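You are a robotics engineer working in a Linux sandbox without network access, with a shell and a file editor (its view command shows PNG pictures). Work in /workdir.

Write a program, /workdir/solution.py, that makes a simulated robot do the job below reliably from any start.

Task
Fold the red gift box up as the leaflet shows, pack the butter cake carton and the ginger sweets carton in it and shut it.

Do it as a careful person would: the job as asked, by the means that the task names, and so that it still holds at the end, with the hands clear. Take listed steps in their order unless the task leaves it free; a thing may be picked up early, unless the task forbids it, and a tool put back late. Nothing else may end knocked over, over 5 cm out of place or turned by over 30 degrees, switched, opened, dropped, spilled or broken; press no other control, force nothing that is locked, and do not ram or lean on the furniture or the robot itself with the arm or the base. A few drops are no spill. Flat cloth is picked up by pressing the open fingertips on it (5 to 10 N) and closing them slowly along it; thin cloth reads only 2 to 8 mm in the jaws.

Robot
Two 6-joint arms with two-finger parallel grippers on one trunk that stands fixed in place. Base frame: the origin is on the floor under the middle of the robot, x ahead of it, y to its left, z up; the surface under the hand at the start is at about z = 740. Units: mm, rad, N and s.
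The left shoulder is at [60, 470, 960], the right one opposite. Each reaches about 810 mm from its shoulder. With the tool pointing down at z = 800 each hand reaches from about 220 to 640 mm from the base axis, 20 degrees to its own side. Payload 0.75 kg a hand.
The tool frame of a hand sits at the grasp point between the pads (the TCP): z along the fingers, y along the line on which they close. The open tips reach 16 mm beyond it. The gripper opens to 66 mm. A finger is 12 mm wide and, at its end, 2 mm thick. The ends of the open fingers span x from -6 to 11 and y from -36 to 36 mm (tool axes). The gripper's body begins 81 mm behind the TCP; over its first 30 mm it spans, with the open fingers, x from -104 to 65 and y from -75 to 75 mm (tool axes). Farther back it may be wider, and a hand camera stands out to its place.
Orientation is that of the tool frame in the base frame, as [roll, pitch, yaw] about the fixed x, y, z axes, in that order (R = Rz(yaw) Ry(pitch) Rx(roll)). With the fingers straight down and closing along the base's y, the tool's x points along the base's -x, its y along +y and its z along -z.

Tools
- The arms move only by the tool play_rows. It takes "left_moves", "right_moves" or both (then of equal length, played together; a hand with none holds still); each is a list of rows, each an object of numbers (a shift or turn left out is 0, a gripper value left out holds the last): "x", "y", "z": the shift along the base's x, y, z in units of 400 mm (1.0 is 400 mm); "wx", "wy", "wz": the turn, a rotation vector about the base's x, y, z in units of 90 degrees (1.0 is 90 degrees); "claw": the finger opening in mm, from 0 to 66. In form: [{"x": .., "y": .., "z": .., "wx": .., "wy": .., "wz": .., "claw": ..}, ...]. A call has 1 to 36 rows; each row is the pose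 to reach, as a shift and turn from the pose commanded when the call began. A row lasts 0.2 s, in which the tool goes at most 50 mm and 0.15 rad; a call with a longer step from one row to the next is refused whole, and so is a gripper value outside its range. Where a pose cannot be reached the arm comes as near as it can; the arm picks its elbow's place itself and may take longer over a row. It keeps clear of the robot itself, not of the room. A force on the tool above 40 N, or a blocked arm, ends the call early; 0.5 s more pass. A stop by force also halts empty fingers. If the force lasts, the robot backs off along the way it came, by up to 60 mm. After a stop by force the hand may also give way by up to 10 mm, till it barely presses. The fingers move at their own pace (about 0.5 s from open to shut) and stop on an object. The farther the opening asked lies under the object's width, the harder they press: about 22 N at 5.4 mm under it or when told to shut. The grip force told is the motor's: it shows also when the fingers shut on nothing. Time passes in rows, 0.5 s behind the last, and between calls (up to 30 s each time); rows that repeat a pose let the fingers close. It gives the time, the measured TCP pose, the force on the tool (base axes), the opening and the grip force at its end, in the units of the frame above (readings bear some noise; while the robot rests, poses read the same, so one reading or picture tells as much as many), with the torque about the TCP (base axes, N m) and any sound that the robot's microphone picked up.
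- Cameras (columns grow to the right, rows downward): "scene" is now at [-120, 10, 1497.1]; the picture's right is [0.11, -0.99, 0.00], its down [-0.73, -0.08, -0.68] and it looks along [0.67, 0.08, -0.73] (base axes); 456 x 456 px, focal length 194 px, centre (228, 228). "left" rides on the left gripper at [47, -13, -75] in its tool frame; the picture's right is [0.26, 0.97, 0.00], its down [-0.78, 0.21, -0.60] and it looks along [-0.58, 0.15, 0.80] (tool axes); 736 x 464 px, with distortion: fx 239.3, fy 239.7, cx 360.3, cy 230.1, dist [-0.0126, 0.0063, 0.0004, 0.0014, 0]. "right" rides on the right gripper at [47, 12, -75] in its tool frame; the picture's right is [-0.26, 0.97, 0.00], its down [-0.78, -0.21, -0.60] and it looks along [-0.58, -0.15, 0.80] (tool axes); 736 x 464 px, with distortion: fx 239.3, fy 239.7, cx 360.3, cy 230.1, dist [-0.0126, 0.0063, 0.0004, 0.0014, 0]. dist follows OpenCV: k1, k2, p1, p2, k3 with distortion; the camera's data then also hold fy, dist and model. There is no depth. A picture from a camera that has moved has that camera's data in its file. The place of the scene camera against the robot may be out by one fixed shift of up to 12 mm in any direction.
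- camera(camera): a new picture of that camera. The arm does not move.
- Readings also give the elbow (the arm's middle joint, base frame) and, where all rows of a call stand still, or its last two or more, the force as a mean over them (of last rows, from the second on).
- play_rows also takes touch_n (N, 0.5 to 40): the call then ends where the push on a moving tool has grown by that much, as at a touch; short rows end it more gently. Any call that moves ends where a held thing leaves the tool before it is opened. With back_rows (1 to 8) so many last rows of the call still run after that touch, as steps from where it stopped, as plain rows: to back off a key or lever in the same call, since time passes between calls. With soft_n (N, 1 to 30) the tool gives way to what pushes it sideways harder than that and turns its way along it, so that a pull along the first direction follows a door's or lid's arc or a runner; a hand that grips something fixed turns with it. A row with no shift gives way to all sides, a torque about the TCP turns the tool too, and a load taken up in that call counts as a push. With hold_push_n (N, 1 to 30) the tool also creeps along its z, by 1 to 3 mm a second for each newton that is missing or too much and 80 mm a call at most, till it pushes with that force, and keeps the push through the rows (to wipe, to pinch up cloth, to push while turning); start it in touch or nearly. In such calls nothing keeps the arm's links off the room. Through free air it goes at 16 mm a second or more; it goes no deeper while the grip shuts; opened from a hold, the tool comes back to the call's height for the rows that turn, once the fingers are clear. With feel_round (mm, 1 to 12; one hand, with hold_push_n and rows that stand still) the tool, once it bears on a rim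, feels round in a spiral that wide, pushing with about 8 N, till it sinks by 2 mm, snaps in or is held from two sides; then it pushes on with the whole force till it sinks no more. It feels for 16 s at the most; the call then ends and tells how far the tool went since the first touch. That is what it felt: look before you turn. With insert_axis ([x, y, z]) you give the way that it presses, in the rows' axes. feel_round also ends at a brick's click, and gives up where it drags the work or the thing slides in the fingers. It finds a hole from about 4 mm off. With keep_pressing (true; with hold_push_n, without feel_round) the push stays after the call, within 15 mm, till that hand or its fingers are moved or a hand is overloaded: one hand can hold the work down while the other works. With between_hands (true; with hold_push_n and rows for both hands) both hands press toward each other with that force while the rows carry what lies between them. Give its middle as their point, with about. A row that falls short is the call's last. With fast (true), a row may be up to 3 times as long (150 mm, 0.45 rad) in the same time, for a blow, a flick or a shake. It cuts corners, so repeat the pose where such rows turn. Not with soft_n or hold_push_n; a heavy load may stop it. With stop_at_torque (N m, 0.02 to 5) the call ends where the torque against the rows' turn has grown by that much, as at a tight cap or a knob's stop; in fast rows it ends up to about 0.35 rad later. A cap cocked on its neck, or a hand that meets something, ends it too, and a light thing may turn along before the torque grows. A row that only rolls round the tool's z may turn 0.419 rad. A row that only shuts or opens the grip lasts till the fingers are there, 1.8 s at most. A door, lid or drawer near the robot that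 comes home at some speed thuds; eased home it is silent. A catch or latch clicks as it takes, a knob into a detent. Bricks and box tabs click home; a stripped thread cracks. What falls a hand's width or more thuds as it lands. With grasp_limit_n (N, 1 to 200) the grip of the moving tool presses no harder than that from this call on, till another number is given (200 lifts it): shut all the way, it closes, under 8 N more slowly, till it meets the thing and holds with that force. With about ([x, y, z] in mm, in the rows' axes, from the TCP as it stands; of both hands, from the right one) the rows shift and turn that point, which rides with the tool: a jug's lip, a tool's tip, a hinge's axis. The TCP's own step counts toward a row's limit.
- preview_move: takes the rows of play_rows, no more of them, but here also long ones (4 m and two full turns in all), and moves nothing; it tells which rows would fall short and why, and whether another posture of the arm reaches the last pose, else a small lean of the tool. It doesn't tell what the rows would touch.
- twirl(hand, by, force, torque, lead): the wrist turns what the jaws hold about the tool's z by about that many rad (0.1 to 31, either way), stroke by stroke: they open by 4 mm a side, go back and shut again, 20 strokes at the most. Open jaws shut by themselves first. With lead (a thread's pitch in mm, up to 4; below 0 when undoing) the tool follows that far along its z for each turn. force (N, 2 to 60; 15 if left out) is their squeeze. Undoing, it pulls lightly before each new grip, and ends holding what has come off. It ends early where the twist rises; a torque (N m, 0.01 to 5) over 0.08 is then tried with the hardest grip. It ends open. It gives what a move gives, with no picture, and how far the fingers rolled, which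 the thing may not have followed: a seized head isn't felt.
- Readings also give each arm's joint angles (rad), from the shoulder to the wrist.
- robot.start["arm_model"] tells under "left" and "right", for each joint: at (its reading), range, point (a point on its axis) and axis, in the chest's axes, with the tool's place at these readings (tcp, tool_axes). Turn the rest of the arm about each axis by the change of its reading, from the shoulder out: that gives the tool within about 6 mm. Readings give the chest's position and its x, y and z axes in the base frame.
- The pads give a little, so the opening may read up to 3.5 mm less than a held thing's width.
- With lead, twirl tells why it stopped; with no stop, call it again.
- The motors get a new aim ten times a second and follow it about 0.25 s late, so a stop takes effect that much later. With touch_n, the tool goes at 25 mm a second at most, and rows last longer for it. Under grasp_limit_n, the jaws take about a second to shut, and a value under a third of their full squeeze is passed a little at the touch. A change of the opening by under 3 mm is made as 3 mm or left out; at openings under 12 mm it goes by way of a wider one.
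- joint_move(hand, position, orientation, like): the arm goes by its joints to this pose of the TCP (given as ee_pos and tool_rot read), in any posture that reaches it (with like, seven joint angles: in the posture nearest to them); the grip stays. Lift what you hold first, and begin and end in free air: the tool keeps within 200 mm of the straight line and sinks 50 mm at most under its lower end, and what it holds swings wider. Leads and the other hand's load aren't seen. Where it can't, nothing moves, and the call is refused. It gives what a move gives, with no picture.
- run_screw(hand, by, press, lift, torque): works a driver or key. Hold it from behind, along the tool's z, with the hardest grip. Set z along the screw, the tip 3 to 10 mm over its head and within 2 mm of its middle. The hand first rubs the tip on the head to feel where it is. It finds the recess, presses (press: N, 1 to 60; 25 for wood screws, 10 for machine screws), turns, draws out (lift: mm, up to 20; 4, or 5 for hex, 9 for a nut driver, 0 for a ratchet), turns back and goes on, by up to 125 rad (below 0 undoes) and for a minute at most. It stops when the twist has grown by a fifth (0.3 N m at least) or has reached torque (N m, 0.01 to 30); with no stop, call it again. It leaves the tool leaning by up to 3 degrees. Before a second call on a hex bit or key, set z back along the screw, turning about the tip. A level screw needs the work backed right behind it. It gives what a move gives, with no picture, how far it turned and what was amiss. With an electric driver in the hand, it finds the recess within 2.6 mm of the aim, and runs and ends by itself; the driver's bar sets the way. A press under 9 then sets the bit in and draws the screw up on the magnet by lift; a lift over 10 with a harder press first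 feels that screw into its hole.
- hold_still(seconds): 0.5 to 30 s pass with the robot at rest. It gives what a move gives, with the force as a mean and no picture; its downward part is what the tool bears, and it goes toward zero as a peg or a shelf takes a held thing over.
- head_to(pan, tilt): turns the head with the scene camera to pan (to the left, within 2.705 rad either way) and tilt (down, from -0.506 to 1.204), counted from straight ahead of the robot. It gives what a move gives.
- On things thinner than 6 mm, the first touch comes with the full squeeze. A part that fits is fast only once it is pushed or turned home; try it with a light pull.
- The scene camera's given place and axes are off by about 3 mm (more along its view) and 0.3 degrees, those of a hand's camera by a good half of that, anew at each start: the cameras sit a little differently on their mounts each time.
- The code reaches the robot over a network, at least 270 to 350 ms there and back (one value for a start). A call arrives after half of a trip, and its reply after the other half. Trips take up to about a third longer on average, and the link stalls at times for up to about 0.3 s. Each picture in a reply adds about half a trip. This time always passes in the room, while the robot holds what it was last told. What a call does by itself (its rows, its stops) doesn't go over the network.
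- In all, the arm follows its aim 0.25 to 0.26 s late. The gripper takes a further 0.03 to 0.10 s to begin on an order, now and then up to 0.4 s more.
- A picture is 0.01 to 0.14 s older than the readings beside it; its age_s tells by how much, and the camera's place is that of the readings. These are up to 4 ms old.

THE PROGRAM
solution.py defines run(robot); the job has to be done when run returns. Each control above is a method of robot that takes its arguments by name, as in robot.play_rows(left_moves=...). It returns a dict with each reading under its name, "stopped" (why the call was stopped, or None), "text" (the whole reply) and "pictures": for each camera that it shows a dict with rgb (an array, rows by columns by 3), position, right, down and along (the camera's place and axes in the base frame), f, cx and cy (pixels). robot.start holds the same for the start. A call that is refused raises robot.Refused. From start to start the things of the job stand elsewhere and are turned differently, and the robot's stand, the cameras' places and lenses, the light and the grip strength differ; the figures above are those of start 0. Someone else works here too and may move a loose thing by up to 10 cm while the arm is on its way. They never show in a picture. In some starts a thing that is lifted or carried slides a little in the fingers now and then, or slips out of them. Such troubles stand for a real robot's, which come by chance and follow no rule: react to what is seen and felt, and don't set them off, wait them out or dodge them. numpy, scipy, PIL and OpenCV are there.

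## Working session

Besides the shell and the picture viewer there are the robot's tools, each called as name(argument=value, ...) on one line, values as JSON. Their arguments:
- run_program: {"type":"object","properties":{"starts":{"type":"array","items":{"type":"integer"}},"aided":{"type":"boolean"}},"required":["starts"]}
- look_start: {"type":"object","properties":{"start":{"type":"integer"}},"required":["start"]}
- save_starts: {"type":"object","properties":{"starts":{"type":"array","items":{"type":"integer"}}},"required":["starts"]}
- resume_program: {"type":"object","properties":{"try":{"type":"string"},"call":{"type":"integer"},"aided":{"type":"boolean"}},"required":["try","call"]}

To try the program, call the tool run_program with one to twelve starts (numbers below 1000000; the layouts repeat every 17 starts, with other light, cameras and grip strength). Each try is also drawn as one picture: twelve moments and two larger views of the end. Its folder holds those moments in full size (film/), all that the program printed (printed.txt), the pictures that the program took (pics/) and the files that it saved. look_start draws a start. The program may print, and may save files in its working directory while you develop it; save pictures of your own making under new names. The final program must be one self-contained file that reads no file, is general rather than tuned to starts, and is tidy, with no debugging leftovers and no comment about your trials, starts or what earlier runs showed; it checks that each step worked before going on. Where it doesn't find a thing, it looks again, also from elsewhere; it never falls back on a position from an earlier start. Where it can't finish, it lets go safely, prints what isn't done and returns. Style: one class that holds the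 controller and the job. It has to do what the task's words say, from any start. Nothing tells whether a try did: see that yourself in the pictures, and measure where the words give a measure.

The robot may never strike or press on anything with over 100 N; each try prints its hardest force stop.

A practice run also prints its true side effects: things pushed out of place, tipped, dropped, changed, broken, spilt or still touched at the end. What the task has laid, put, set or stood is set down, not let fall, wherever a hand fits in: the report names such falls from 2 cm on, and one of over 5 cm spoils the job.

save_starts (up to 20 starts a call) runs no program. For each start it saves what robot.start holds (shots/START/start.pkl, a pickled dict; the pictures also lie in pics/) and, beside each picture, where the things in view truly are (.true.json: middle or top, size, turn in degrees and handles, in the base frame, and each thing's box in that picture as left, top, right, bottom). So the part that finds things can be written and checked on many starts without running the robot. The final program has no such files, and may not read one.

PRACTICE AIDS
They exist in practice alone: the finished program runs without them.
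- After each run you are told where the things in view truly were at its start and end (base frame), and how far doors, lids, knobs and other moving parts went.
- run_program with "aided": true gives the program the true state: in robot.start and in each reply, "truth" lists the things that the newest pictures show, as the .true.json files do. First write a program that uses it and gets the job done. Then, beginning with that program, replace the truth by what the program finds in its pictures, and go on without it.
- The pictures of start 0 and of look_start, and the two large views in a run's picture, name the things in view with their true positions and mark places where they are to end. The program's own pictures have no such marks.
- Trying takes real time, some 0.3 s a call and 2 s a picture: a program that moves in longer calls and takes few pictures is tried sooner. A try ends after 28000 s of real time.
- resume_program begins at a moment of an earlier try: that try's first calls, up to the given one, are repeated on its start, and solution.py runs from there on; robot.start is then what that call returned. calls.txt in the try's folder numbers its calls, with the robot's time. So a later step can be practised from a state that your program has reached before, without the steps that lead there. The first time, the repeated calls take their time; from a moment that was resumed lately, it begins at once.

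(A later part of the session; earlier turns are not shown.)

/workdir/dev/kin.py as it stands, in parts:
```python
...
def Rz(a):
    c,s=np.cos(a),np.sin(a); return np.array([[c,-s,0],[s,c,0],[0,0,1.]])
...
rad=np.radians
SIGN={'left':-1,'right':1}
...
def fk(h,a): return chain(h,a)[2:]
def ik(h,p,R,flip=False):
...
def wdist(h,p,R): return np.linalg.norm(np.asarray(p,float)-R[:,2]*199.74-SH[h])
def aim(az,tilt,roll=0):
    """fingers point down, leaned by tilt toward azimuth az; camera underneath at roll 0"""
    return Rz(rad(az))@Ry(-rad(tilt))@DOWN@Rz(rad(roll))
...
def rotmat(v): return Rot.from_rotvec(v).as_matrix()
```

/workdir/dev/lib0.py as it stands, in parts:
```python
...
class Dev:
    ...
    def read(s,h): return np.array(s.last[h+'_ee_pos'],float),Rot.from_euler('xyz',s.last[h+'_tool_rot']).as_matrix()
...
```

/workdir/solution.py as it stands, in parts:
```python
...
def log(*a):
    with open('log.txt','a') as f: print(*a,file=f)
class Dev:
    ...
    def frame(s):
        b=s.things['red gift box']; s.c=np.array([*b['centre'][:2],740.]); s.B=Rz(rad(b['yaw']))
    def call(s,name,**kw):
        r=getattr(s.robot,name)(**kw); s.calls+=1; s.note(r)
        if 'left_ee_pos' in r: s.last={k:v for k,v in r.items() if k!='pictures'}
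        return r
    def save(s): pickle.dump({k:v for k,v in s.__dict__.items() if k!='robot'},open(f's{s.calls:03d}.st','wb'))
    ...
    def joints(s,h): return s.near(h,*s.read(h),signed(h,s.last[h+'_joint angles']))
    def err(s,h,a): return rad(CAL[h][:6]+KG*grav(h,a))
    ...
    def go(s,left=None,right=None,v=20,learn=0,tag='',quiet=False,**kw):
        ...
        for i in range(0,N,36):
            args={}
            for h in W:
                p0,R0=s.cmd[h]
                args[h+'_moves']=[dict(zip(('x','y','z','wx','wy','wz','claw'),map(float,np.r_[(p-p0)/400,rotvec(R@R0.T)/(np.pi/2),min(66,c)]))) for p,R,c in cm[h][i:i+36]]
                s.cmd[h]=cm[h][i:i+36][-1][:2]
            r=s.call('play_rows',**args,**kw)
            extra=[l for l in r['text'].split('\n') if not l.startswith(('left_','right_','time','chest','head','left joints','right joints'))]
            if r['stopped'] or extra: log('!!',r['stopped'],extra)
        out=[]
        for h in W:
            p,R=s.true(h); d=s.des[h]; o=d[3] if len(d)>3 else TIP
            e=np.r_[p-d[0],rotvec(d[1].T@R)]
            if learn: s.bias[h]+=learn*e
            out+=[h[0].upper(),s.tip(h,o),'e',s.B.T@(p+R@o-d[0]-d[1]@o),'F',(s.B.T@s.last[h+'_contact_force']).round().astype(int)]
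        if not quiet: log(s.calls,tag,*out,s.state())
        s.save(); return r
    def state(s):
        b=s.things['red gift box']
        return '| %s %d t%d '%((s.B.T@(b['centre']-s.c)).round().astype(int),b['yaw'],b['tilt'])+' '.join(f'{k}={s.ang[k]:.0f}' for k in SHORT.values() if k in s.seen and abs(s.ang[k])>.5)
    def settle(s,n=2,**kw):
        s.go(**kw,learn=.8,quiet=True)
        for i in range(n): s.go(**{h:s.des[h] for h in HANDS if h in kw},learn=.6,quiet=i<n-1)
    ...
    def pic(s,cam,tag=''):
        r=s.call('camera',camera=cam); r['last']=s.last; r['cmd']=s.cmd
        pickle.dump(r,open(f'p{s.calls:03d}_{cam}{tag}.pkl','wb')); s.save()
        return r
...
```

```bash
cd /workdir && cat dev/e7.py && cat dev/mk.sh dev/fake.py dev/show.sh dev/cal7.py dev/cam.py dev/sheet.py
```

```text
def cs(a): return np.cos(rad(a)),np.sin(rad(a))
def hold(d,h,x,y,az,tilt=35,roll=0,z0=30,depth=14):
    d.settle(1,**{h:d.P([x,y,z0],az,tilt,roll)})
    d.go(**{h:d.P([x,y,7-depth],az,tilt,roll)},v=8,tag='hold')
def run(robot):
    d=Dev(robot); P=d.P
    d.call('head_to',pan=0,tilt=1.0)
    d.settle(1,left=P([-120,0,30],30,30),right=P([120,0,30],150,30))
    d.go(left=P([-120,0,-2],30,30),right=P([120,0,-2],150,30),v=8)
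    d.c=np.array([370,40,740.]); d.B=Rz(rad(-90))
    d.go(left=P([-120,0,-2],30,30),right=P([120,0,-2],150,30),v=8,tag='drag')
    d.go(left=P([-120,0,40],30,30),right=P([120,0,40],150,30),v=12)
    d.frame()
    S=lambda p,t=52,roll=-90,az=0,c=66:P(p,az,t,roll,c,1)
    d.go(left=S([-160,82,40]))
    hold(d,'right',0,5,150,40)
    d.frame()
    d.settle(1,left=S([-150,82,10]),v=8); d.pic('left')
    d.go(left=S([-150,82,-1]),v=4)
    d.go(left=S([-135,82,0]),v=4,tag='push')
    d.go(left=[S([-90-45*cs(a)[0],82,2+48*cs(a)[1]]) for a in (10,20,30,40,50)],v=5,tag='lift')
    d.go(left=S([-155,82,45]),v=10,tag='off')
    d.go(left=[S([-155,82,10]),S([-150,82,2])],v=10)
    d.go(left=S([-100,98,2],55),v=6,tag='under')
    d.pic('left')
    def W(a,x): return S([x,56.5+45*cs(a)[0]+2*cs(a)[1],2+45*cs(a)[1]],55+a/18,-90+a)
    d.go(left=[W(10,-98),W(20,-95),W(30,-92)],v=5,tag=30)
    d.go(left=[W(45,-88),W(60,-85)],v=6,tag=60)
    d.go(left=[W(75,-85),W(90,-85),W(100,-85)],v=6,tag=100)
    d.pic('scene');d.pic('left')
    d.go(left=[W(75,-85),W(45,-85),W(35,-85)],v=9,tag='back')
    d.go(left=W(35,-160),v=15,tag='out')
    d.pic('left')
#!/bin/bash
# mk.sh exp.py [run call]
cd /workdir; cat dev/kin.py dev/cal7.py dev/lib1.py > solution.py
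if [ -n "$2" ]; then echo "STATE='$(base64 -w0 $(ls -d runs/$2*)/s$(printf %03d $3).st)'" >> solution.py; fi
cat dev/$1 >> solution.py; date
import sys,pickle,os,numpy as np
sys.path.insert(0,'/workdir'); os.makedirs('/tmp/fake',exist_ok=True); os.chdir('/tmp/fake'); open('log.txt','w')
import solution as S
class R:
    Refused=ValueError
    def __init__(s):
        import json
        s.start=pickle.load(open('/workdir/shots/7/start.pkl','rb')); s.start['truth']=json.load(open('/workdir/shots/7/pics/000_scene.true.json'))['things']
        s.r=dict(s.start); s.r['text']='time'
        if S.STATE: s.r.update(pickle.loads(S.base64.b64decode(S.STATE))['last'])
    def play_rows(s,**kw):
        s.r=dict(s.r)
        for h in('left','right'):
            if h+'_moves' not in kw: continue
            p0=np.array(s.r[h+'_ee_pos']);R0=S.Rot.from_euler('xyz',s.r[h+'_tool_rot']).as_matrix(); pp,RR=p0,R0; q=S.signed(h,s.r[h+'_joint angles']); lo=99
            for r in kw[h+'_moves']:
                p=p0+400*np.array([r['x'],r['y'],r['z']]);Rr=S.rotmat(np.pi/2*np.array([r['wx'],r['wy'],r['wz']]))@R0
                assert np.linalg.norm(p-pp)<50 and np.linalg.norm(S.rotvec(Rr@RR.T))<.15,(np.linalg.norm(p-pp),np.linalg.norm(S.rotvec(Rr@RR.T)))
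                pp,RR=p,Rr; q=S.Dev.near(None,h,p,Rr,q); lo=min(lo,abs(q[4]))
            if lo<.2: print('near singular',h,p.round(),np.degrees(q).round())
            g=S.SIGN[h]; s.r[h+'_ee_pos']=p;s.r[h+'_tool_rot']=S.Rot.from_matrix(Rr).as_euler('xyz'); s.r[h+'_joint angles']=[g*q[0],q[1],0,q[2],g*q[3],q[4],g*q[5]]
        return s.r
    def __getattr__(s,n): return lambda **k:dict(s.r)
S.run(R()); print('ok')
#!/bin/bash
cd /workdir; date; R=$(ls -d runs/* | tail -1); echo $R; cat $R/log.txt; tail -5 $R/printed.txt 2>/dev/null; python3 dev/sheet.py ${R:5:3} 'p*' ${1:-3} ${2:-600} 2>/dev/null
CAL={'left':np.array([-0.59,0.41,-0.9,1.81,-0.12,-1.96,-0.63,-0.94,-3.03,-0.16,0.,-0.01]),'right':np.array([0.55,-0.22,-0.7,0.11,-1.42,0.14,1.69,1.06,1.03,-0.1,-0.08,-0.01])}
KG=np.array([0,-0.02,0.26,-0.15,-0.14,-0.08])
def grav(h,a):
    Pp,A,p,R=chain(h,a); m=[(0.8,(Pp[1]+2*Pp[2])/3,1),(0.7,(Pp[2]+Pp[3])/2,2),(0.85,Pp[3]+R@[-15,0,85],5)]
    return np.array([sum(A[j]@np.cross(q-Pp[j],[0,0,-9.81e-3*w]) for w,q,l in m if l>=j) for j in range(6)])
def true_tool(h,last):
    a=ik(h,np.array(last[h+'_ee_pos']),Rot.from_euler('xyz',last[h+'_tool_rot']).as_matrix())
    return fk(h,a+rad(CAL[h][:6]+KG*grav(h,a)))
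import numpy as np, cv2
from kin import *
def cam_pose(p):
    R=np.array([p['right'],p['down'],p['along']]).T; u,_,v=np.linalg.svd(R); return np.array(p['position'],float),u@v
def proj_cam(p,v):
    z=np.maximum(v[...,2],1e-3); x=v[...,0]/z; y=v[...,1]/z
    if 'dist' in p:
        k1,k2,p1,p2,k3=p['dist']; r=np.minimum(x*x+y*y,9); g=1+r*(k1+r*(k2+r*k3))
        x,y=x*g+2*p1*x*y+p2*(r+2*x*x),y*g+p1*(r+2*y*y)+2*p2*x*y
    return np.stack([p['cx']+p['f']*x,p['cy']+p.get('fy',p['f'])*y],-1)
def proj(p,X,pose=None):
    c,R=pose or cam_pose(p); return proj_cam(p,(X-c)@R)
def rectify(p,c,yaw,pose=None,s=2,x=(-240,240),y=(-135,300),z=742.5,off=0):
    gx,gy=np.meshgrid(np.arange(x[0],x[1],1/s),np.arange(y[1],y[0],-1/s))
    X=np.stack([gx,gy,0*gx],-1)@Rz(yaw).T+[c[0],c[1],z]
    uv=(proj(p,X,pose)+off).astype(np.float32)
    return cv2.remap(p['rgb'],uv[...,0],uv[...,1],cv2.INTER_CUBIC)
import sys,glob,pickle,numpy as np,cv2
def sheet(ims,cols,out='/tmp/a.png',w=None):
    if w: ims=[cv2.resize(i,(w,int(i.shape[0]*w/i.shape[1])),interpolation=cv2.INTER_AREA if w<i.shape[1] else cv2.INTER_CUBIC) for i in ims]
    H=max(i.shape[0] for i in ims);W=max(i.shape[1] for i in ims)
    S=np.zeros((H*((len(ims)+cols-1)//cols),W*cols,3),np.uint8)
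    for k,i in enumerate(ims): S[k//cols*H:k//cols*H+i.shape[0],k%cols*W:k%cols*W+i.shape[1]]=i
    cv2.imwrite(out,S[...,::-1])
def gam(i,g=0.65): return (255*(i/255.)**g).astype(np.uint8)
def load(run,pat='p*'):
    out=[]
    for f in sorted(glob.glob(glob.glob(f'/workdir/runs/{run}*')[0]+f'/{pat}.pkl')):
        r=pickle.load(open(f,'rb')); r['file']=f.split('/')[-1][:-4]; r['cam']=list(r['pictures'])[0]; r['pic']=r['pictures'][r['cam']]; out.append(r)
    return out
if __name__=='__main__':
    ims=[]
    for r in load(sys.argv[1],sys.argv[2]):
        i=gam(r['pic']['rgb'])
        if r['cam']=='scene':
            p=r['pic']; v=np.array([370,0,780])-p['position']; z=v@p['along']; u=int(p['cx']+p['f']*(v@p['right'])/z); w=int(p['cy']+p['f']*(v@p['down'])/z); a=int(p['f']*300/z); b=int(a*464/736)
            i=cv2.resize(i[max(0,w-b):w+b,max(0,u-a):u+a],(736,464),interpolation=cv2.INTER_CUBIC)
        i=i.copy(); cv2.putText(i,r['file'],(5,28),0,1,(255,255,0),2); ims.append(i)
    sheet(ims,int(sys.argv[3]),w=int(sys.argv[4]))
```

View /workdir/start0/pics/000_scene.png

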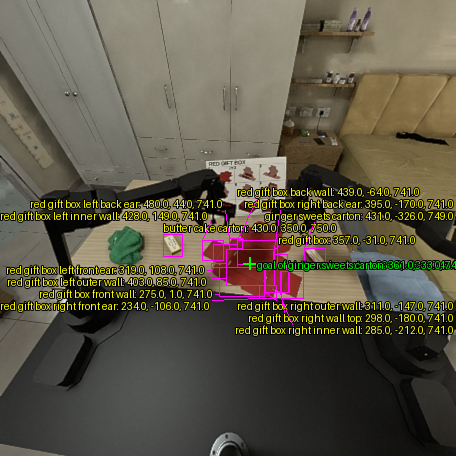

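```bash
cd /workdir && cat > dev/geo.py <<'E'
def _mir(h): return h+[(-x,y) for x,y in h[::-1]]
def _panels():
    P={'base':(None,(0,0),0,_mir([(93.3,-56.5),(93.3,56.5)])),
       'F':('base',(0,-1),56.5,_mir([(4,-109.3),(9,-113.2),(11,-119.5),(90,-119.5),(90,-56.5)])),
       'B':('base',(0,1),56.5,_mir([(90,56.5),(90,119.6)])),
       'L':('B',(0,1),119.6,_mir([(82,119.6),(82,229.6)])),
       'T':('L',(0,1),229.6,_mir([(76.8,229.6),(76.8,267.4),(70.4,278),(59.4,283.6)]))}
    ear=[(90,58),(137,58),(141.8,63),(141.8,101),(117,115),(90,116.8)]
    for n,s in(('l',-1),('r',1)):
        f=lambda pts,t=1:[(s*x,t*y) for x,y in pts][::s*t]
        P[n+'fe']=('F',(s,0),90,f(ear,-1)); P[n+'be']=('B',(s,0),90,f(ear))
        P[n+'o']=('base',(s,0),93.3,f([(93.3,-56.6),(156.3,-56.6),(156.3,56.6),(93.3,56.6)]))
        P[n+'t']=(n+'o',(s,0),156.3,f([(156.3,-53.4),(163.1,-53.4),(163.1,53.4),(156.3,53.4)]))
        P[n+'i']=(n+'t',(s,0),163.1,f([(163.1,-53.4),(223.4,-50.5),(223.4,50.5),(163.1,53.4)]))
        P[n+'w']=('L',(s,0),82,f([(82,122.5),(90,123.3),(100.3,127.1),(114.5,138.7),(126.1,153.7),(135,167.8),(135,202.3),(82,221)]))
    return {k:(p,np.array([*d,0.]),r,np.array(o,float)) for k,(p,d,r,o) in P.items()}
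PANELS=_panels()
def folded(ang):
    T={'base':(np.eye(3),np.array([0,0,1.5]))}
    for k,(p,d,r,o) in PANELS.items():
        if p:
            R=rotmat(np.cross(d,[0,0,1.])*rad(ang.get(k,0))); A,t=T[p]; T[k]=(A@R,t+A@(d*r-R@(d*r)))
    return T
def on(k,ang,x,y,z=0):
    R,t=folded(ang)[k]; return R@[x,y,z]+t
def _block(x,y,z,step=9):
    g=np.stack(np.meshgrid(*[np.linspace(a,b,int(abs(b-a)/step)+2) for a,b in(x,y,z)],indexing='ij'),-1); m=np.ones(g.shape[:3],bool); m[1:-1,1:-1,1:-1]=False
    return g[m]
def hand_pts(h,claw):
    out={}
    for s,n in((1,'f+'),(-1,'f-')):
        out[n]=np.vstack([_block((np.interp(d,[0,65,90],[-2.5,-30,-35]),np.interp(d,[0,65,90],[8.5,24,25])),(s*(claw/2+.08*min(d,40)),s*(claw/2+np.interp(d,[0,48,70],[1,21,26]))),(15-d,15-d),5) for d in np.arange(0,91,3.)])
    c=12*SIGN[h]
    out['rail']=_block((-35,25),(-72,72),(-100,-75)); out['motor']=_block((-35,30),(-32,32),(-215,-100))
    out['cam']=_block((36,66),(c-16,c+16),(-100,-68)); out['d405']=np.vstack([_block((-110,-60),(-21,21),(-140,-95)),_block((-60,-35),(-15,15),(-135,-110))])
    return out
def poly_dist(o,q):
    a=o;e=np.roll(o,-1,0)-o; w=q[:,None,:2]-a; t=np.clip((w*e).sum(-1)/(e*e).sum(-1),0,1); d=np.linalg.norm(w-t[...,None]*e,axis=-1).min(1)
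    y0=w[...,1];y1=y0-e[:,1]; cr=((y0>0)!=(y1>0))&((w[...,0]*e[:,1]-w[...,1]*e[:,0])*np.sign(e[:,1])<0)
    d[cr.sum(1)%2==1]=0
    return np.hypot(d,np.maximum(abs(q[:,2])-1.5,0))
def clearance(hands,ang,lim=10):
    """hands: {h:(p,R,claw)} in box frame"""
    from scipy.spatial import cKDTree
    T=folded(ang); out=[]; al={}
    for h,(p,R,claw) in hands.items():
        H={n:q@R.T+p for n,q in hand_pts(h,claw).items()}; al[h]=np.vstack(list(H.values()))
        for n,q in H.items():
            if q[:,2].min()<lim: out.append(f'{h[0]}.{n}/table {q[:,2].min():.0f}')
            for k,(A,t) in T.items():
                d=poly_dist(PANELS[k][3],(q-t)@A).min()
                if d<lim: out.append(f'{h[0]}.{n}/{k} {d:.0f}')
    if len(al)==2: out.append('hands %.0f'%cKDTree(al['left']).query(al['right'])[0].min())
    return ', '.join(out)
E
cat > dev/dz.py <<'E'
import sys; sys.path.insert(0,'/workdir/dev')
from kin import *
exec(open('/workdir/dev/geo.py').read())
np.set_printoptions(suppress=True,linewidth=200,precision=0)
C=np.array([370,40,740.]); B=Rz(rad(-90)); TIP=np.array([2.5,0,15.])
def P(p,az,tilt,roll=0,claw=0,f=0):
    R=aim(az,tilt,roll); return (np.array(p,float)-R@(TIP+[0,f*claw/2,0]),R,claw)
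def J(h,g,flip=False,C=C):
    a=ik(h,C+B@g[0],B@g[1],flip); return (None if a is None else np.degrees(a).round().astype(int).tolist(),int(wdist(h,C+B@g[0],B@g[1])))
def show(tag,ang,lim=10,**H): print(tag,*[f'{h[0]}{J(h,g)}' for h,g in H.items()],clearance(H,ang,lim))
def cs(a): return np.cos(rad(a)),np.sin(rad(a))
E
python3 - <<'E'
exec(open('/workdir/dev/dz.py').read())
for az in(180,195,210):
  for t in(0,15,30,45,60):
    print(az,t,J('right',P([20,-30,3],az,t)),J('left',P([-20,-30,3],180-az,t)))
for x,y in((-150,82),(-150,-82),(-230,0),(-65,56),(-65,-56)):
    print(x,y,[J('left',P([x,y,20],0,t)) for t in(0,30,55)])
E
```

```text
180 0 ([60, 58, 53, 0, 69, -30], 566) ([-56, 45, 80, 0, 55, 34], 498)
180 15 ([57, 49, 73, 11, 45, -40], 518) ([-52, 39, 94, -16, 36, 50], 453)
180 30 ([54, 45, 87, 38, 28, -67], 476) ([-47, 37, 105, -53, 25, 89], 414)
180 45 ([51, 45, 97, 88, 27, -118], 444) ([-43, 39, 112, -98, 32, 136], 387)
180 60 ([47, 49, 101, 118, 41, -149], 427) ([-39, 44, 115, -116, 49, 158], 375)
195 0 ([60, 58, 53, 0, 69, -45], 566) ([-56, 45, 81, 0, 55, 49], 498)
195 15 ([56, 51, 70, 15, 50, -57], 528) ([-51, 40, 91, -19, 41, 68], 463)
195 30 ([52, 48, 81, 39, 39, -82], 496) ([-45, 39, 99, -48, 36, 98], 436)
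195 45 ([47, 48, 88, 71, 39, -114], 474) ([-40, 42, 104, -76, 41, 129], 419)
195 60 ([44, 53, 91, 93, 50, -137], 464) ([-35, 48, 105, -92, 54, 148], 415)
210 0 ([60, 58, 53, 0, 69, -60], 565) ([-56, 45, 81, 0, 55, 64], 497)
210 15 ([55, 53, 65, 16, 56, -73], 539) ([-50, 42, 88, -20, 47, 83], 475)
210 30 ([50, 52, 73, 37, 51, -93], 520) ([-44, 43, 92, -42, 46, 106], 461)
210 45 ([45, 54, 77, 58, 53, -113], 509) ([-38, 46, 93, -61, 53, 126], 456)
210 60 ([42, 58, 77, 75, 61, -128], 509) ([-34, 52, 92, -74, 64, 140], 461)
-150 82 [([-36, 40, 85, 0, 54, 54], 483), ([-24, 36, 101, -46, 39, 102], 429), ([-15, 43, 105, -81, 53, 140], 412)]
-150 -82 [([-51, 24, 118, 0, 38, 39], 363), ([-37, 21, 135, -78, 24, 125], 287), ([-25, 32, 140, -109, 52, 171], 262)]
-230 0 [([-33, 25, 116, 0, 39, 57], 370), ([-17, 24, 126, -58, 34, 124], 324), ([-5, 35, 127, -82, 55, 159], 319)]
-65 56 [([-45, 46, 73, 0, 60, 45], 518), ([-35, 39, 96, -44, 36, 89], 449), ([-28, 43, 104, -90, 47, 138], 419)]
-65 -56 [([-55, 35, 96, 0, 49, 35], 446), ([-46, 28, 117, -62, 23, 100], 363), ([-37, 35, 126, -113, 46, 159], 326)]
```

```bash
cd /workdir && python3 - <<'E'
exec(open('/workdir/dev/dz.py').read())
def maxth(g):
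    q=np.vstack(list(hand_pts('right',0).values()))@g[1].T+g[0]
    for th in range(90,176,2):
        T=folded({'B':th})
        if min(poly_dist(PANELS[k][3],(q-T[k][1])@T[k][0]).min() for k in('B','L','T','rw','rbe'))<5: return th,int(q[q[:,2].argsort()][np.linalg.norm(q[q[:,2].argsort()]-g[0],axis=1)>60][0,2])
    return 180,0
for az in(90,110,180):
  for t in(15,30,45):
    for r in(0,90,180,-90):
        g=P([0,-25,4],az,t,r); print(az,t,r,J('right',g)[0][3:],maxth(g),end=' | ')
    print()
E
```

```text
90 15 0 [-16, 61, 72] (90, 62) | 90 15 90 [-16, 60, 163] (106, 58) | 90 15 180 [-16, 61, -107] (110, 56) | 90 15 -90 [-16, 62, -17] (106, 58) | 
90 30 0 [-35, 55, 90] (102, 44) | 90 30 90 [-36, 54, -179] (118, 45) | 90 30 180 [-35, 55, -89] (120, 42) | 90 30 -90 [-35, 55, 0] (118, 45) | 
90 45 0 [-56, 56, 109] (116, 17) | 90 45 90 [-56, 56, -160] (128, 16) | 90 45 180 [-56, 56, -71] (130, 2) | 90 45 -90 [-55, 56, 19] (128, 16) | 
110 15 0 [-13, 53, 51] (90, 62) | 110 15 90 [-13, 52, 142] (100, 58) | 110 15 180 [-13, 52, -128] (106, 56) | 110 15 -90 [-13, 53, -38] (104, 58) | 
110 30 0 [-37, 39, 75] (102, 44) | 110 30 90 [-37, 38, 165] (112, 45) | 110 30 180 [-37, 38, -104] (118, 42) | 110 30 -90 [-37, 39, -15] (114, 45) | 
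110 45 0 [-70, 37, 109] (114, 17) | 110 45 90 [-71, 36, -160] (122, 16) | 110 45 180 [-71, 37, -70] (126, 2) | 110 45 -90 [-70, 37, 19] (124, 16) | 
180 15 0 [10, 49, -38] (92, 62) | 180 15 90 [11, 49, 52] (90, 58) | 180 15 180 [11, 48, 142] (92, 56) | 180 15 -90 [11, 48, -128] (96, 58) | 
180 30 0 [34, 31, -62] (92, 44) | 180 30 90 [35, 31, 27] (90, 45) | 180 30 180 [35, 30, 117] (92, 42) | 180 30 -90 [35, 30, -153] (98, 45) | 
180 45 0 [83, 26, -111] (92, 17) | 180 45 90 [83, 26, -22] (90, 16) | 180 45 180 [84, 26, 67] (92, 2) | 180 45 -90 [84, 26, 157] (98, 16) | 
```

```bash
cd /workdir && python3 - <<'E'
exec(open('/workdir/dev/dz.py').read())
H=P([0,-25,4],90,45,-90)
for th in(10,30,60,90,120):
    a={'B':th}; show(th,a,6,left=P(on('B',a,np.interp(th,[10,60],[-98,-85]),101,-2),0,55+th/18,-90+min(th,100),66,1),right=H)
for th,az,t in((62,-45,50),(62,-30,55),(90,-40,45),(125,-20,35),(150,-10,25),(170,0,20)):
    a={'B':th}; show(th,a,6,left=P(on('B',a,-75,104,-7),az,t,-90))
E
```

```text
10 l([-23, 45, 96, -82, 50, 51], 447) r([75, 58, 68, -55, 56, 19], 533) l.f+/table 6, l.f+/lbe 0, r.f+/table 3, r.f+/base 0, r.f-/table 4, r.f-/base 1, hands 118
30 l([-24, 42, 100, -85, 50, 73], 432) r([75, 58, 68, -55, 56, 19], 533) l.f+/B 2, l.f+/lbe 0, r.f+/table 3, r.f+/base 0, r.f-/table 4, r.f-/base 1, hands 97
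60 l([-25, 39, 107, -91, 50, 109], 405) r([75, 58, 68, -55, 56, 19], 533) l.f+/B 0, l.f+/lbe 0, l.f+/lw 0, r.f+/table 3, r.f+/base 0, r.f-/table 4, r.f-/base 1, hands 75
90 l([-26, 38, 114, -97, 52, 147], 377) r([75, 58, 68, -55, 56, 19], 533) l.f+/B 0, l.f+/lbe 1, l.f+/lw 2, r.f+/table 3, r.f+/base 0, r.f-/table 4, r.f-/base 1, hands 58
120 l([-26, 39, 119, -103, 54, 165], 358) r([75, 58, 68, -55, 56, 19], 533) l.f+/B 0, l.f+/lbe 0, r.f+/table 3, r.f+/base 0, r.f-/table 4, r.f-/base 1, hands 38
62 l([-25, 63, 52, -46, 88, 31], 568) l.f+/B 2, l.f+/lbe 3, l.f+/lw 6, l.f-/B 0, l.f-/L 1, l.f-/lbe 1, l.f-/lw 0, l.rail/L 0, l.rail/T 1, l.rail/lw 0, l.motor/lw 3
62 l([-23, 56, 69, -57, 76, 34], 529) l.f+/B 0, l.f+/lbe 0, l.f-/B 0, l.f-/L 2, l.f-/lbe 0, l.f-/lw 0, l.rail/L 2, l.rail/lw 0, l.motor/lw 4
90 l([-27, 52, 69, -45, 77, 31], 530) l.f+/B 1, l.f+/lbe 5, l.f-/B 0, l.f-/L 4, l.f-/lbe 4, l.f-/lw 2, l.rail/lw 0, l.cam/lw 0
125 l([-32, 38, 93, -46, 51, 19], 457) l.f+/B 1, l.f+/lbe 6, l.f-/B 1
150 l([-37, 35, 99, -36, 40, -1], 437) l.f+/B 2, l.f-/B 3
170 l([-41, 35, 101, -28, 34, -19], 428) l.f+/B 4, l.f-/B 4
```

```bash
cd /workdir && sed -i 's#cat dev/kin.py dev/cal7.py#cat dev/kin.py dev/geo.py dev/cal7.py#' dev/mk.sh && cat > dev/e7.py <<'E'
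def cs(a): return np.cos(rad(a)),np.sin(rad(a))
def hold(d,h,x,y,az,tilt=35,roll=0,z0=30,depth=14):
    d.settle(1,**{h:d.P([x,y,z0],az,tilt,roll)})
    d.go(**{h:d.P([x,y,7-depth],az,tilt,roll)},v=8,tag='hold')
def run(robot):
    d=Dev(robot); P=d.P
    d.call('head_to',pan=0,tilt=1.0)
    L=lambda z:P([-120,0,z],0,15,-90); R=lambda z:P([120,0,z],150,15,-30)
    d.settle(1,left=L(30),right=R(30),v=30)
    d.go(left=L(-4),right=R(-4),v=8)
    d.c=np.array([370,40,740.]); d.B=Rz(rad(-90))
    d.go(left=L(-4),right=R(-4),v=8,tag='drag')
    d.go(left=L(40),right=R(40),v=12)
    d.frame()
    S=lambda p,t=52,roll=-90,az=0,c=66:P(p,az,t,roll,c,1)
    d.go(left=S([-160,82,40]),right=P([0,-25,40],90,45,-90))
    hold(d,'right',0,-25,90,45,-90)
    d.frame()
    d.settle(1,left=S([-150,82,10]),v=8); d.pic('left')
    d.go(left=S([-150,82,-1]),v=4)
    d.go(left=S([-135,82,0]),v=4,tag='push')
    d.go(left=[S([-90-45*cs(a)[0],82,2+48*cs(a)[1]]) for a in (10,20,30,40,50)],v=5,tag='lift')
    d.go(left=S([-155,82,45]),v=10,tag='off')
    d.go(left=[S([-155,82,10]),S([-150,82,2])],v=10)
    d.go(left=S([-100,98,2],55),v=6,tag='under')
    d.pic('left')
    def W(a,x,roll=None): return S(on('B',{'B':a},x,101,-2),55+min(a,100)/18,-90+min(a,100) if roll is None else roll)
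    d.go(left=[W(10,-98),W(20,-95),W(30,-88)],v=5,tag=30)
    d.go(left=[W(45,-80),W(60,-75)],v=6,tag=60)
    d.go(left=[W(75,-72),W(90,-70)],v=6,tag=90)
    d.go(left=[W(105,-70),W(125,-70,0)],v=6,tag=125)
    d.pic('scene')
    d.go(right=[P([0,-25,20],90,45,-90),P([30,-60,40],110,45,-90),P([190,-80,60],150,30,-90)],tag='holder off')
    d.go(left=[W(135,-70,-10),W(150,-70,-25)],v=5,tag=150)
    d.pic('scene')
    d.go(left=[W(160,-70,-32),W(170,-70,-40)],v=5,tag=170)
    d.pic('scene');d.pic('right')
    d.go(left=[W(150,-70,-25),W(125,-70,0),W(100,-70,0),W(60,-70,0)],v=9,tag='back')
    d.go(left=W(60,-160,0),v=15,tag='out')
    d.pic('left')
E
dev/mk.sh e7.py && python3 dev/fake.py
```

```text
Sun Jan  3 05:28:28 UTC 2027Traceback (most recent call last):
  File "/workdir/dev/fake.py", line 24, in <module>
    S.run(R()); print('ok')
    ~~~~~^^^^^
  File "/workdir/solution.py", line 237, in run
    d.go(right=[P([0,-25,20],90,45,-90),P([30,-60,40],110,45,-90),P([190,-80,60],150,30,-90)],tag='holder off')
    ~~~~^^^^^^^^^^^^^^^^^^^^^^^^^^^^^^^^^^^^^^^^^^^^^^^^^^^^^^^^^^^^^^^^^^^^^^^^^^^^^^^^^^^^^^^^^^^^^^^^^^^^^^^
  File "/workdir/solution.py", line 170, in go
    assert (q>LO).all() and (q<HI).all(),('limit',h,np.degrees(q))
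           ^^^^^^^^^^^^^^^^^^^^^^^^^^^^^
AssertionError: ('limit', 'right', array([  55.5,    6.8,  145.2, -212.4,    2.3,  120.2]))
```

```bash
cd /workdir && sed -i 's/P(\[30,-60,40\],110,45,-90),P(\[190,-80,60\],150,30,-90)/P([30,-60,40],90,45,-90),P([190,-60,60],90,30,-90)/' dev/e7.py && dev/mk.sh e7.py && python3 dev/fake.py
```

```text
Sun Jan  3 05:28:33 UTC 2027
ok
```

run_program(starts=[7], aided=true)

```text
start 7: the program crashed; ended at 15 s after 9 calls; force stops 1, the hardest at 40 N; side effects: none; picture: runs/010_start7/film.png
truly, at the start (base frame, mm): red gift box middle [339.0, 1.0, 741.0], turned -92.0 degrees; butter cake carton middle [371.0, 411.0, 750.0], turned -48.0 degrees; red gift box inside top [343.0, 1.0, 743.0], turned -92.0 degrees; ginger sweets carton middle [403.0, -257.0, 749.0], turned -180.0 degrees; red gift box right outer wall middle [334.0, -124.0, 741.0], turned to -0.0 degrees (shut 90.0, open 0.0); red gift box right wall top middle [333.0, -158.0, 741.0], turned to 0.0 degrees (shut 90.0, open 0.0); red gift box right back ear middle [421.0, -117.0, 741.0], turned to 0.0 degrees (shut 90.0, open 0.0); red gift box right front ear middle [248.0, -110.0, 741.0], turned to -0.0 degrees (shut 90.0, open 0.0); red gift box right inner wall middle [331.0, -193.0, 741.0], turned to 0.0 degrees (shut 90.0, open 0.0); red gift box back wall middle [427.0, -2.0, 741.0], turned to -0.0 degrees (shut 90.0, open 0.0); red gift box front wall middle [251.0, 5.0, 741.0], turned to 0.0 degrees (shut 90.0, open 0.0); red gift box left outer wall middle [344.0, 126.0, 741.0], turned to -0.0 degrees (shut 90.0, open 0.0); red gift box left wall top middle [345.0, 161.0, 741.0], turned to 0.0 degrees (shut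 90.0, open 0.0); red gift box left inner wall middle [346.0, 195.0, 741.0], turned to 0.0 degrees (shut 90.0, open 0.0); red gift box left front ear middle [257.0, 120.0, 741.0], turned to -0.0 degrees (shut 90.0, open 0.0); red gift box right lid wing middle [510.0, -111.0, 741.0], turned to 0.0 degrees (shut 90.0, open 0.0)
truly, at the end (base frame, mm): red gift box middle [341.0, 5.0, 742.0], turned -92.0 degrees; butter cake carton middle [371.0, 411.0, 750.0], turned -48.0 degrees; red gift box inside top [345.0, 5.0, 743.0], turned -92.0 degrees; ginger sweets carton middle [403.0, -257.0, 749.0], turned -180.0 degrees; red gift box left back ear middle [432.0, 117.0, 742.0], turned to 0.0 degrees (shut 90.0, open 0.0); red gift box left outer wall middle [346.0, 130.0, 742.0], turned to 0.0 degrees (shut 90.0, open 0.0); red gift box right front ear middle [250.0, -107.0, 742.0], turned to 0.0 degrees (shut 90.0, open 0.0); red gift box front wall middle [253.0, 8.0, 742.0], turned to 0.0 degrees (shut 90.0, open 0.0); red gift box left wall top middle [347.0, 165.0, 742.0], turned to 0.1 degrees (shut 90.0, open 0.0); red gift box right outer wall middle [336.0, -120.0, 742.0], turned to -0.0 degrees (shut 90.0, open 0.0); red gift box left inner wall middle [348.0, 199.0, 742.0], turned to -0.0 degrees (shut 90.0, open 0.0); red gift box right wall top middle [335.0, -155.0, 742.0], turned to 0.3 degrees (shut 90.0, open 0.0); red gift box back wall middle [429.0, 2.0, 742.0], turned to -0.0 degrees (shut 90.0, open 0.0); red gift box left lid wing middle [519.0, 104.0, 742.0], turned to 0.0 degrees (shut 90.0, open 0.0); red gift box left front ear middle [259.0, 123.0, 742.0], turned to 0.0 degrees (shut 90.0, open 0.0); red gift box right inner wall middle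 [334.0, -189.0, 742.0], turned to 0.0 degrees (shut 90.0, open 0.0)
truly, parts that move: red gift box right outer wall turns from 90 (shut) to 0 (open) degrees: -0 at the start, -0 to -0 on the way, -0 at the end; red gift box right wall top turns from 90 (shut) to 0 (open) degrees: 0 at the start, 0 to 0.3 on the way, 0.3 at the end; red gift box right back ear turns from 90 (shut) to 0 (open) degrees: 0 at the start, 0 to 0 on the way, 0 at the end; red gift box right front ear turns from 90 (shut) to 0 (open) degrees: -0 at the start, -0 to -0 on the way, 0 at the end; red gift box right inner wall turns from 90 (shut) to 0 (open) degrees: 0 at the start, 0 to 0 on the way, 0 at the end; red gift box back wall turns from 90 (shut) to 0 (open) degrees: -0 at the start, -0 to -0 on the way, -0 at the end; red gift box front wall turns from 90 (shut) to 0 (open) degrees: 0 at the start, 0 to 0 on the way, 0 at the end; red gift box left outer wall turns from 90 (shut) to 0 (open) degrees: -0 at the start, -0 to -0 on the way, 0 at the end
Traceback (most recent call last):
  File "solution.py", line 221, in run
    hold(d,'right',0,-25,90,45,-90)
    ~~~~^^^^^^^^^^^^^^^^^^^^^^^^^^^
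  File "solution.py", line 207, in hold
    d.settle(1,**{h:d.P([x,y,z0],az,tilt,roll)})
    ~~~~~~~~^^^^^^^^^^^^^^^^^^^^^^^^^^^^^^^^^^^^
  File "solution.py", line 199, in settle
    for i in range(n): s.go(**{h:s.des[h] for h in HANDS if h in kw},learn=.6,quiet=i<n-1)
                       ~~~~^^^^^^^^^^^^^^^^^^^^^^^^^^^^^^^^^^^^^^^^^^^^^^^^^^^^^^^^^^^^^^^
  File "solution.py", line 183, in go
    r=s.call('play_rows',**args,**kw)
  File "solution.py", line 133, in call
    r=getattr(s.robot,name)(**kw); s.calls+=1; s.note(r)
Refused: row 1 steps farther than a row can; nothing moved
```

```bash
cd /workdir && dev/show.sh 3 560
```

```text
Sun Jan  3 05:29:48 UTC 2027
runs/010_start7
3  L [-124.4   -2.5   26.2] e [-4.4 -2.5 -3.8] F [-3 -2  3] R [122.4   0.7  28. ] e [ 2.4  0.7 -2. ] F [-3  4  2] | [0 0 1] -92 t0 
4  L [-121.3   -0.7    3.9] e [-1.3 -0.7  7.9] F [-13  -9  21] R [121.1   0.8   7.8] e [ 1.1  0.8 11.8] F [12 -7 28] | [-1  0  1] -92 t0 
!! stopped in row 3 (right hand): the force on the tool passed its limit at 40 N (the readings are from after the stop); the commanded pose is now the measured one ['stops so far: 1, the hardest at 40 N', 'stopped in row 3 (right hand): the force on the tool passed its limit at 40 N (the readings are from after the stop); the commanded pose is now the measured one']
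5 drag L [-83.9 -23.    4.3] e [ 36.1 -23.    8.3] F [-2  0  2] R [154.7 -29.5   8.3] e [ 34.7 -29.5  12.3] F [-10   8   0] | [ 35 -27   2] -92 t0 
!! None ['stops so far: 1, the hardest at 40 N']
6  L [-86.1 -29.   36.9] e [ 33.9 -29.   -3.1] F [ 2  4 -7] R [158.6 -32.   58.2] e [ 38.6 -32.   18.2] F [ 2 -2 -7] | [ 35 -29   2] -92 t0 
!! None ["right hand out of reach, approached as far as the arm can: row 7 (row 7: the arm would meet the robot's body; short by 11.0 mm and 0.07 rad)", 'stops so far: 1, the hardest at 40 N']
7  L [-124.1   47.4   36.6] e [ 35.9 -34.6  -3.4] F [-3 -7  4] R [ 60.4 -39.8  56.2] e [ 60.4 -14.8  16.2] F [12 -1  6] | [0 0 2] -92 t0 
!! None ["right hand out of reach, approached as far as the arm can: row 1 (row 1: the arm would meet the robot's body; short by 11.0 mm and 0.017 rad)", 'stops so far: 1, the hardest at 40 N']
           ~~~~~~~~~~~~^^
Refused: row 1 steps farther than a row can; nothing moved
```

View /tmp/a.png

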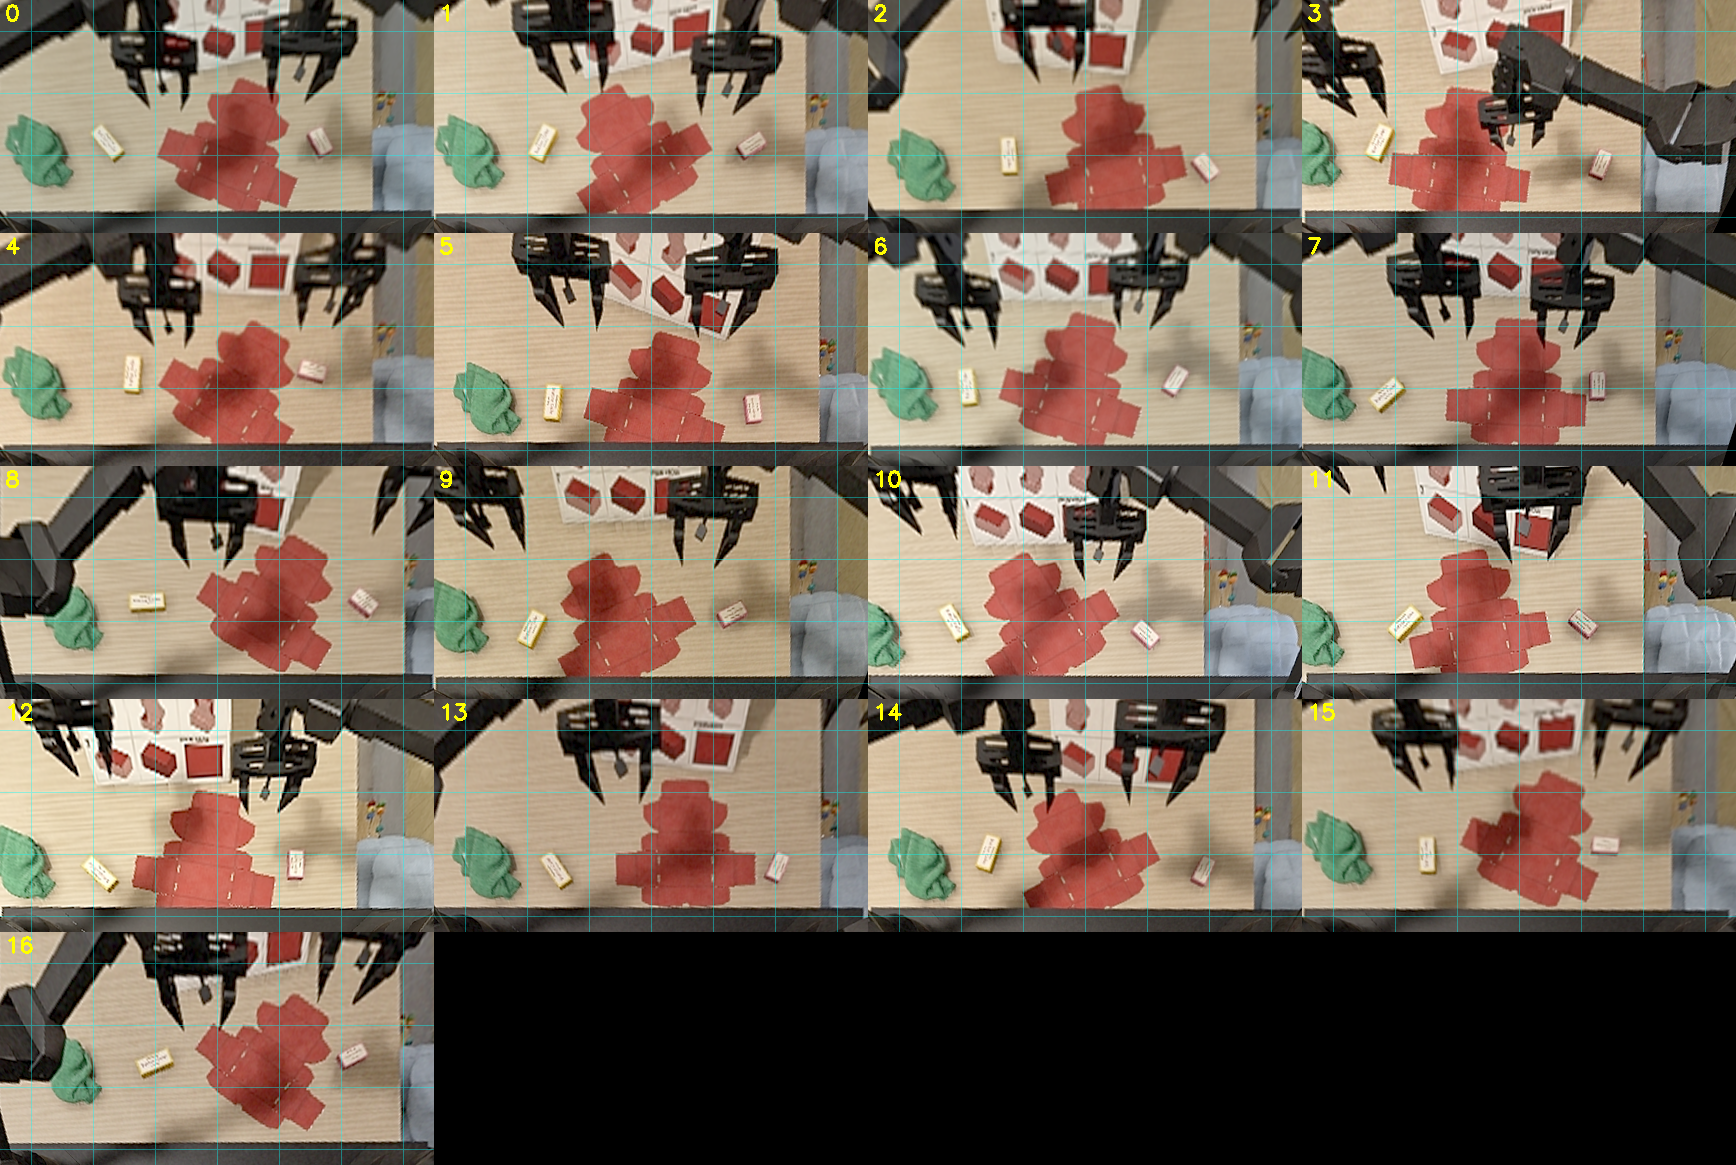

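```bash
cd /workdir && python3 - <<'E'
s=open('dev/lib1.py').read()
s=s.replace("""            if r['stopped'] or extra: log('!!',r['stopped'],extra)
""","""            extra=[l for l in extra if not l.startswith('stops so far')]
            if extra: log('!!',extra)
            if r['stopped'] or 'out of reach' in r['text']: raise SystemExit
""")
s=s.replace("    def state(s):","""    def jump(s,h,g,flip=False):
        q=ik(h,g[0],g[1],flip); s.slack[h]=np.clip(s.slack[h]+(q-s.q[h])/rad(.2),-1,1); s.q[h]=q; s.bias[h]=np.zeros(6)
        qc=q-s.err(h,q)+BAND*s.slack[h]; p,R=fk(h,qc); k=SIGN[h]; t=s.last['time']
        r=s.call('joint_move',hand=h,position=p.tolist(),orientation=Rot.from_matrix(R).as_euler('xyz').tolist(),like=[k*qc[0],qc[1],0.,qc[2],k*qc[3],qc[4],k*qc[5]])
        s.cmd[h]=(p,R); s.des[h]=(g[0],g[1],s.des[h][2])
        log(s.calls,'jump',h,round(s.last['time']-t,1),np.degrees(s.joints(h)-qc).round(2).tolist(),s.slack[h],[l for l in r['text'].split('\\n') if not l.startswith(('left','right','time','chest','head'))]); s.save()
    def state(s):""")
open('dev/lib1.py','w').write(s)
s=open('dev/e7.py').read()
s=s.replace("    d.settle(1,left=L(30),right=R(30),v=30)\n","""    d.go(left=L(120),right=R(120),v=30)
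    d.jump('left',L(80)); d.jump('right',R(80))
    log(d.call('preview_move',left_moves=[{'z':-.01}])['text'])
    d.go(left=L(50),right=R(50))
    d.go(left=L(20),right=R(20))
""").replace('L(-4)','L(1)').replace('R(-4)','R(2)').replace('depth=14','depth=10')
s=s.replace("d.settle(1,**{h:d.P([x,y,z0],az,tilt,roll)})","d.go(**{h:d.P([x,y,z0],az,tilt,roll)})")
open('dev/e7.py','w').write(s)
s=open('dev/fake.py').read()
s=s.replace("    def __getattr__","""    def joint_move(s,hand,position,orientation,like):
        s.r=dict(s.r); s.r[hand+'_ee_pos']=position; s.r[hand+'_tool_rot']=orientation; s.r[hand+'_joint angles']=like; return s.r
    def __getattr__""")
open('dev/fake.py','w').write(s)
E
sed -i 's#^cd /workdir; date;#cd /workdir; rm -f /tmp/a.png; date;#' dev/show.sh
dev/mk.sh e7.py && python3 dev/fake.py
```

```text
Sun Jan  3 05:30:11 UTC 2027
ok
```

run_program(starts=[7], aided=true)

```text
start 7: the program ran to its end; ended at 13 s after 8 calls; force stops 1, the hardest at 46 N; side effects: month box right side is still touched; month box left side is still touched; picture: runs/011_start7/film.png
truly, at the start (base frame, mm): red gift box middle [339.0, 1.0, 741.0], turned -92.0 degrees; butter cake carton middle [371.0, 411.0, 750.0], turned -48.0 degrees; red gift box inside top [343.0, 1.0, 743.0], turned -92.0 degrees; ginger sweets carton middle [403.0, -257.0, 749.0], turned -180.0 degrees; red gift box right outer wall middle [334.0, -124.0, 741.0], turned to -0.0 degrees (shut 90.0, open 0.0); red gift box right wall top middle [333.0, -158.0, 741.0], turned to 0.0 degrees (shut 90.0, open 0.0); red gift box right back ear middle [421.0, -117.0, 741.0], turned to 0.0 degrees (shut 90.0, open 0.0); red gift box right front ear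 middle [248.0, -110.0, 741.0], turned to -0.0 degrees (shut 90.0, open 0.0); red gift box right inner wall middle [331.0, -193.0, 741.0], turned to 0.0 degrees (shut 90.0, open 0.0); red gift box back wall middle [427.0, -2.0, 741.0], turned to -0.0 degrees (shut 90.0, open 0.0); red gift box front wall middle [251.0, 5.0, 741.0], turned to 0.0 degrees (shut 90.0, open 0.0); red gift box left outer wall middle [344.0, 126.0, 741.0], turned to -0.0 degrees (shut 90.0, open 0.0); red gift box left wall top middle [345.0, 161.0, 741.0], turned to 0.0 degrees (shut 90.0, open 0.0); red gift box left inner wall middle [346.0, 195.0, 741.0], turned to 0.0 degrees (shut 90.0, open 0.0); red gift box left front ear middle [257.0, 120.0, 741.0], turned to -0.0 degrees (shut 90.0, open 0.0); red gift box right lid wing middle [510.0, -111.0, 741.0], turned to 0.0 degrees (shut 90.0, open 0.0)
truly, at the end (base frame, mm): red gift box middle [340.0, 2.0, 741.0], turned -92.0 degrees; butter cake carton middle [371.0, 411.0, 750.0], turned -48.0 degrees; red gift box inside top [344.0, 2.0, 743.0], turned -92.0 degrees; ginger sweets carton middle [403.0, -257.0, 749.0], turned -180.0 degrees; red gift box left outer wall middle [345.0, 127.0, 741.0], turned to -0.0 degrees (shut 90.0, open 0.0); red gift box right outer wall middle [336.0, -123.0, 741.0], turned to -0.0 degrees (shut 90.0, open 0.0); red gift box left wall top middle [346.0, 161.0, 742.0], turned to 0.2 degrees (shut 90.0, open 0.0); red gift box right wall top middle [335.0, -158.0, 742.0], turned to 0.4 degrees (shut 90.0, open 0.0); red gift box left inner wall middle [347.0, 196.0, 742.0], turned to -0.0 degrees (shut 90.0, open 0.0); red gift box right inner wall middle [333.0, -192.0, 742.0], turned to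 0.0 degrees (shut 90.0, open 0.0); red gift box right front ear middle [250.0, -110.0, 742.0], turned to 0.0 degrees (shut 90.0, open 0.0); red gift box left front ear middle [258.0, 120.0, 742.0], turned to 0.0 degrees (shut 90.0, open 0.0); red gift box left back ear middle [431.0, 113.0, 742.0], turned to 0.0 degrees (shut 90.0, open 0.0); red gift box right back ear middle [423.0, -116.0, 742.0], turned to 0.0 degrees (shut 90.0, open 0.0); red gift box front wall middle [253.0, 5.0, 742.0], turned to 0.0 degrees (shut 90.0, open 0.0); red gift box back wall middle [429.0, -2.0, 741.0], turned to -0.0 degrees (shut 90.0, open 0.0)
truly, parts that move: red gift box right outer wall turns from 90 (shut) to 0 (open) degrees: -0 at the start, -0 to -0 on the way, -0 at the end; red gift box right wall top turns from 90 (shut) to 0 (open) degrees: 0 at the start, 0 to 0.4 on the way, 0.4 at the end; red gift box right back ear turns from 90 (shut) to 0 (open) degrees: 0 at the start, 0 to 0 on the way, 0 at the end; red gift box right front ear turns from 90 (shut) to 0 (open) degrees: -0 at the start, -0 to -0 on the way, 0 at the end; red gift box right inner wall turns from 90 (shut) to 0 (open) degrees: 0 at the start, 0 to 0 on the way, 0 at the end; red gift box back wall turns from 90 (shut) to 0 (open) degrees: -0 at the start, -0 to -0 on the way, -0 at the end; red gift box front wall turns from 90 (shut) to 0 (open) degrees: 0 at the start, 0 to 0 on the way, 0 at the end; red gift box left outer wall turns from 90 (shut) to 0 (open) degrees: -0 at the start, -0 to -0 on the way, -0 at the end
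```

```bash
cd /workdir && dev/show.sh 3 560
```

```text
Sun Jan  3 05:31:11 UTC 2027
runs/011_start7
2  L [-122.9   -3.1  117.2] e [-2.9 -3.1 -2.8] F [2 1 5] R [121.   -1.4 123. ] e [ 1.  -1.4  3. ] F [-7  4  2] | [0 0 1] -92 t0 
3 jump left 1.1 [-0.09, 0.07, -0.1, -0.05, 0.26, 0.03] [ 1.  1.  1. -1. -1.  1.] []
4 jump right 1.2 [-0.23, -0.11, 0.13, 0.31, 0.02, -0.17] [-1.  1.  1.  1. -1. -1.] []
every row is in reach
6  L [-124.9   -3.6   38.4] e [ -4.9  -3.6 -11.6] F [1 2 5] R [125.3  -1.6  38.9] e [  5.3  -1.6 -11.1] F [-2  2  4] | [0 0 1] -92 t0 
7  L [-125.7   -4.1    8.8] e [ -5.7  -4.1 -11.2] F [1 2 4] R [126.   -1.9   9.5] e [  6.   -1.9 -10.5] F [-4  2  5] | [0 0 1] -92 t0 
!! ['stopped in row 3 (right hand): the force on the tool passed its limit at 46 N (the readings are from after the stop); the commanded pose is now the measured one']
```

View /tmp/a.png

```text
The path /tmp/a.png does not exist. Please provide a valid path.
```

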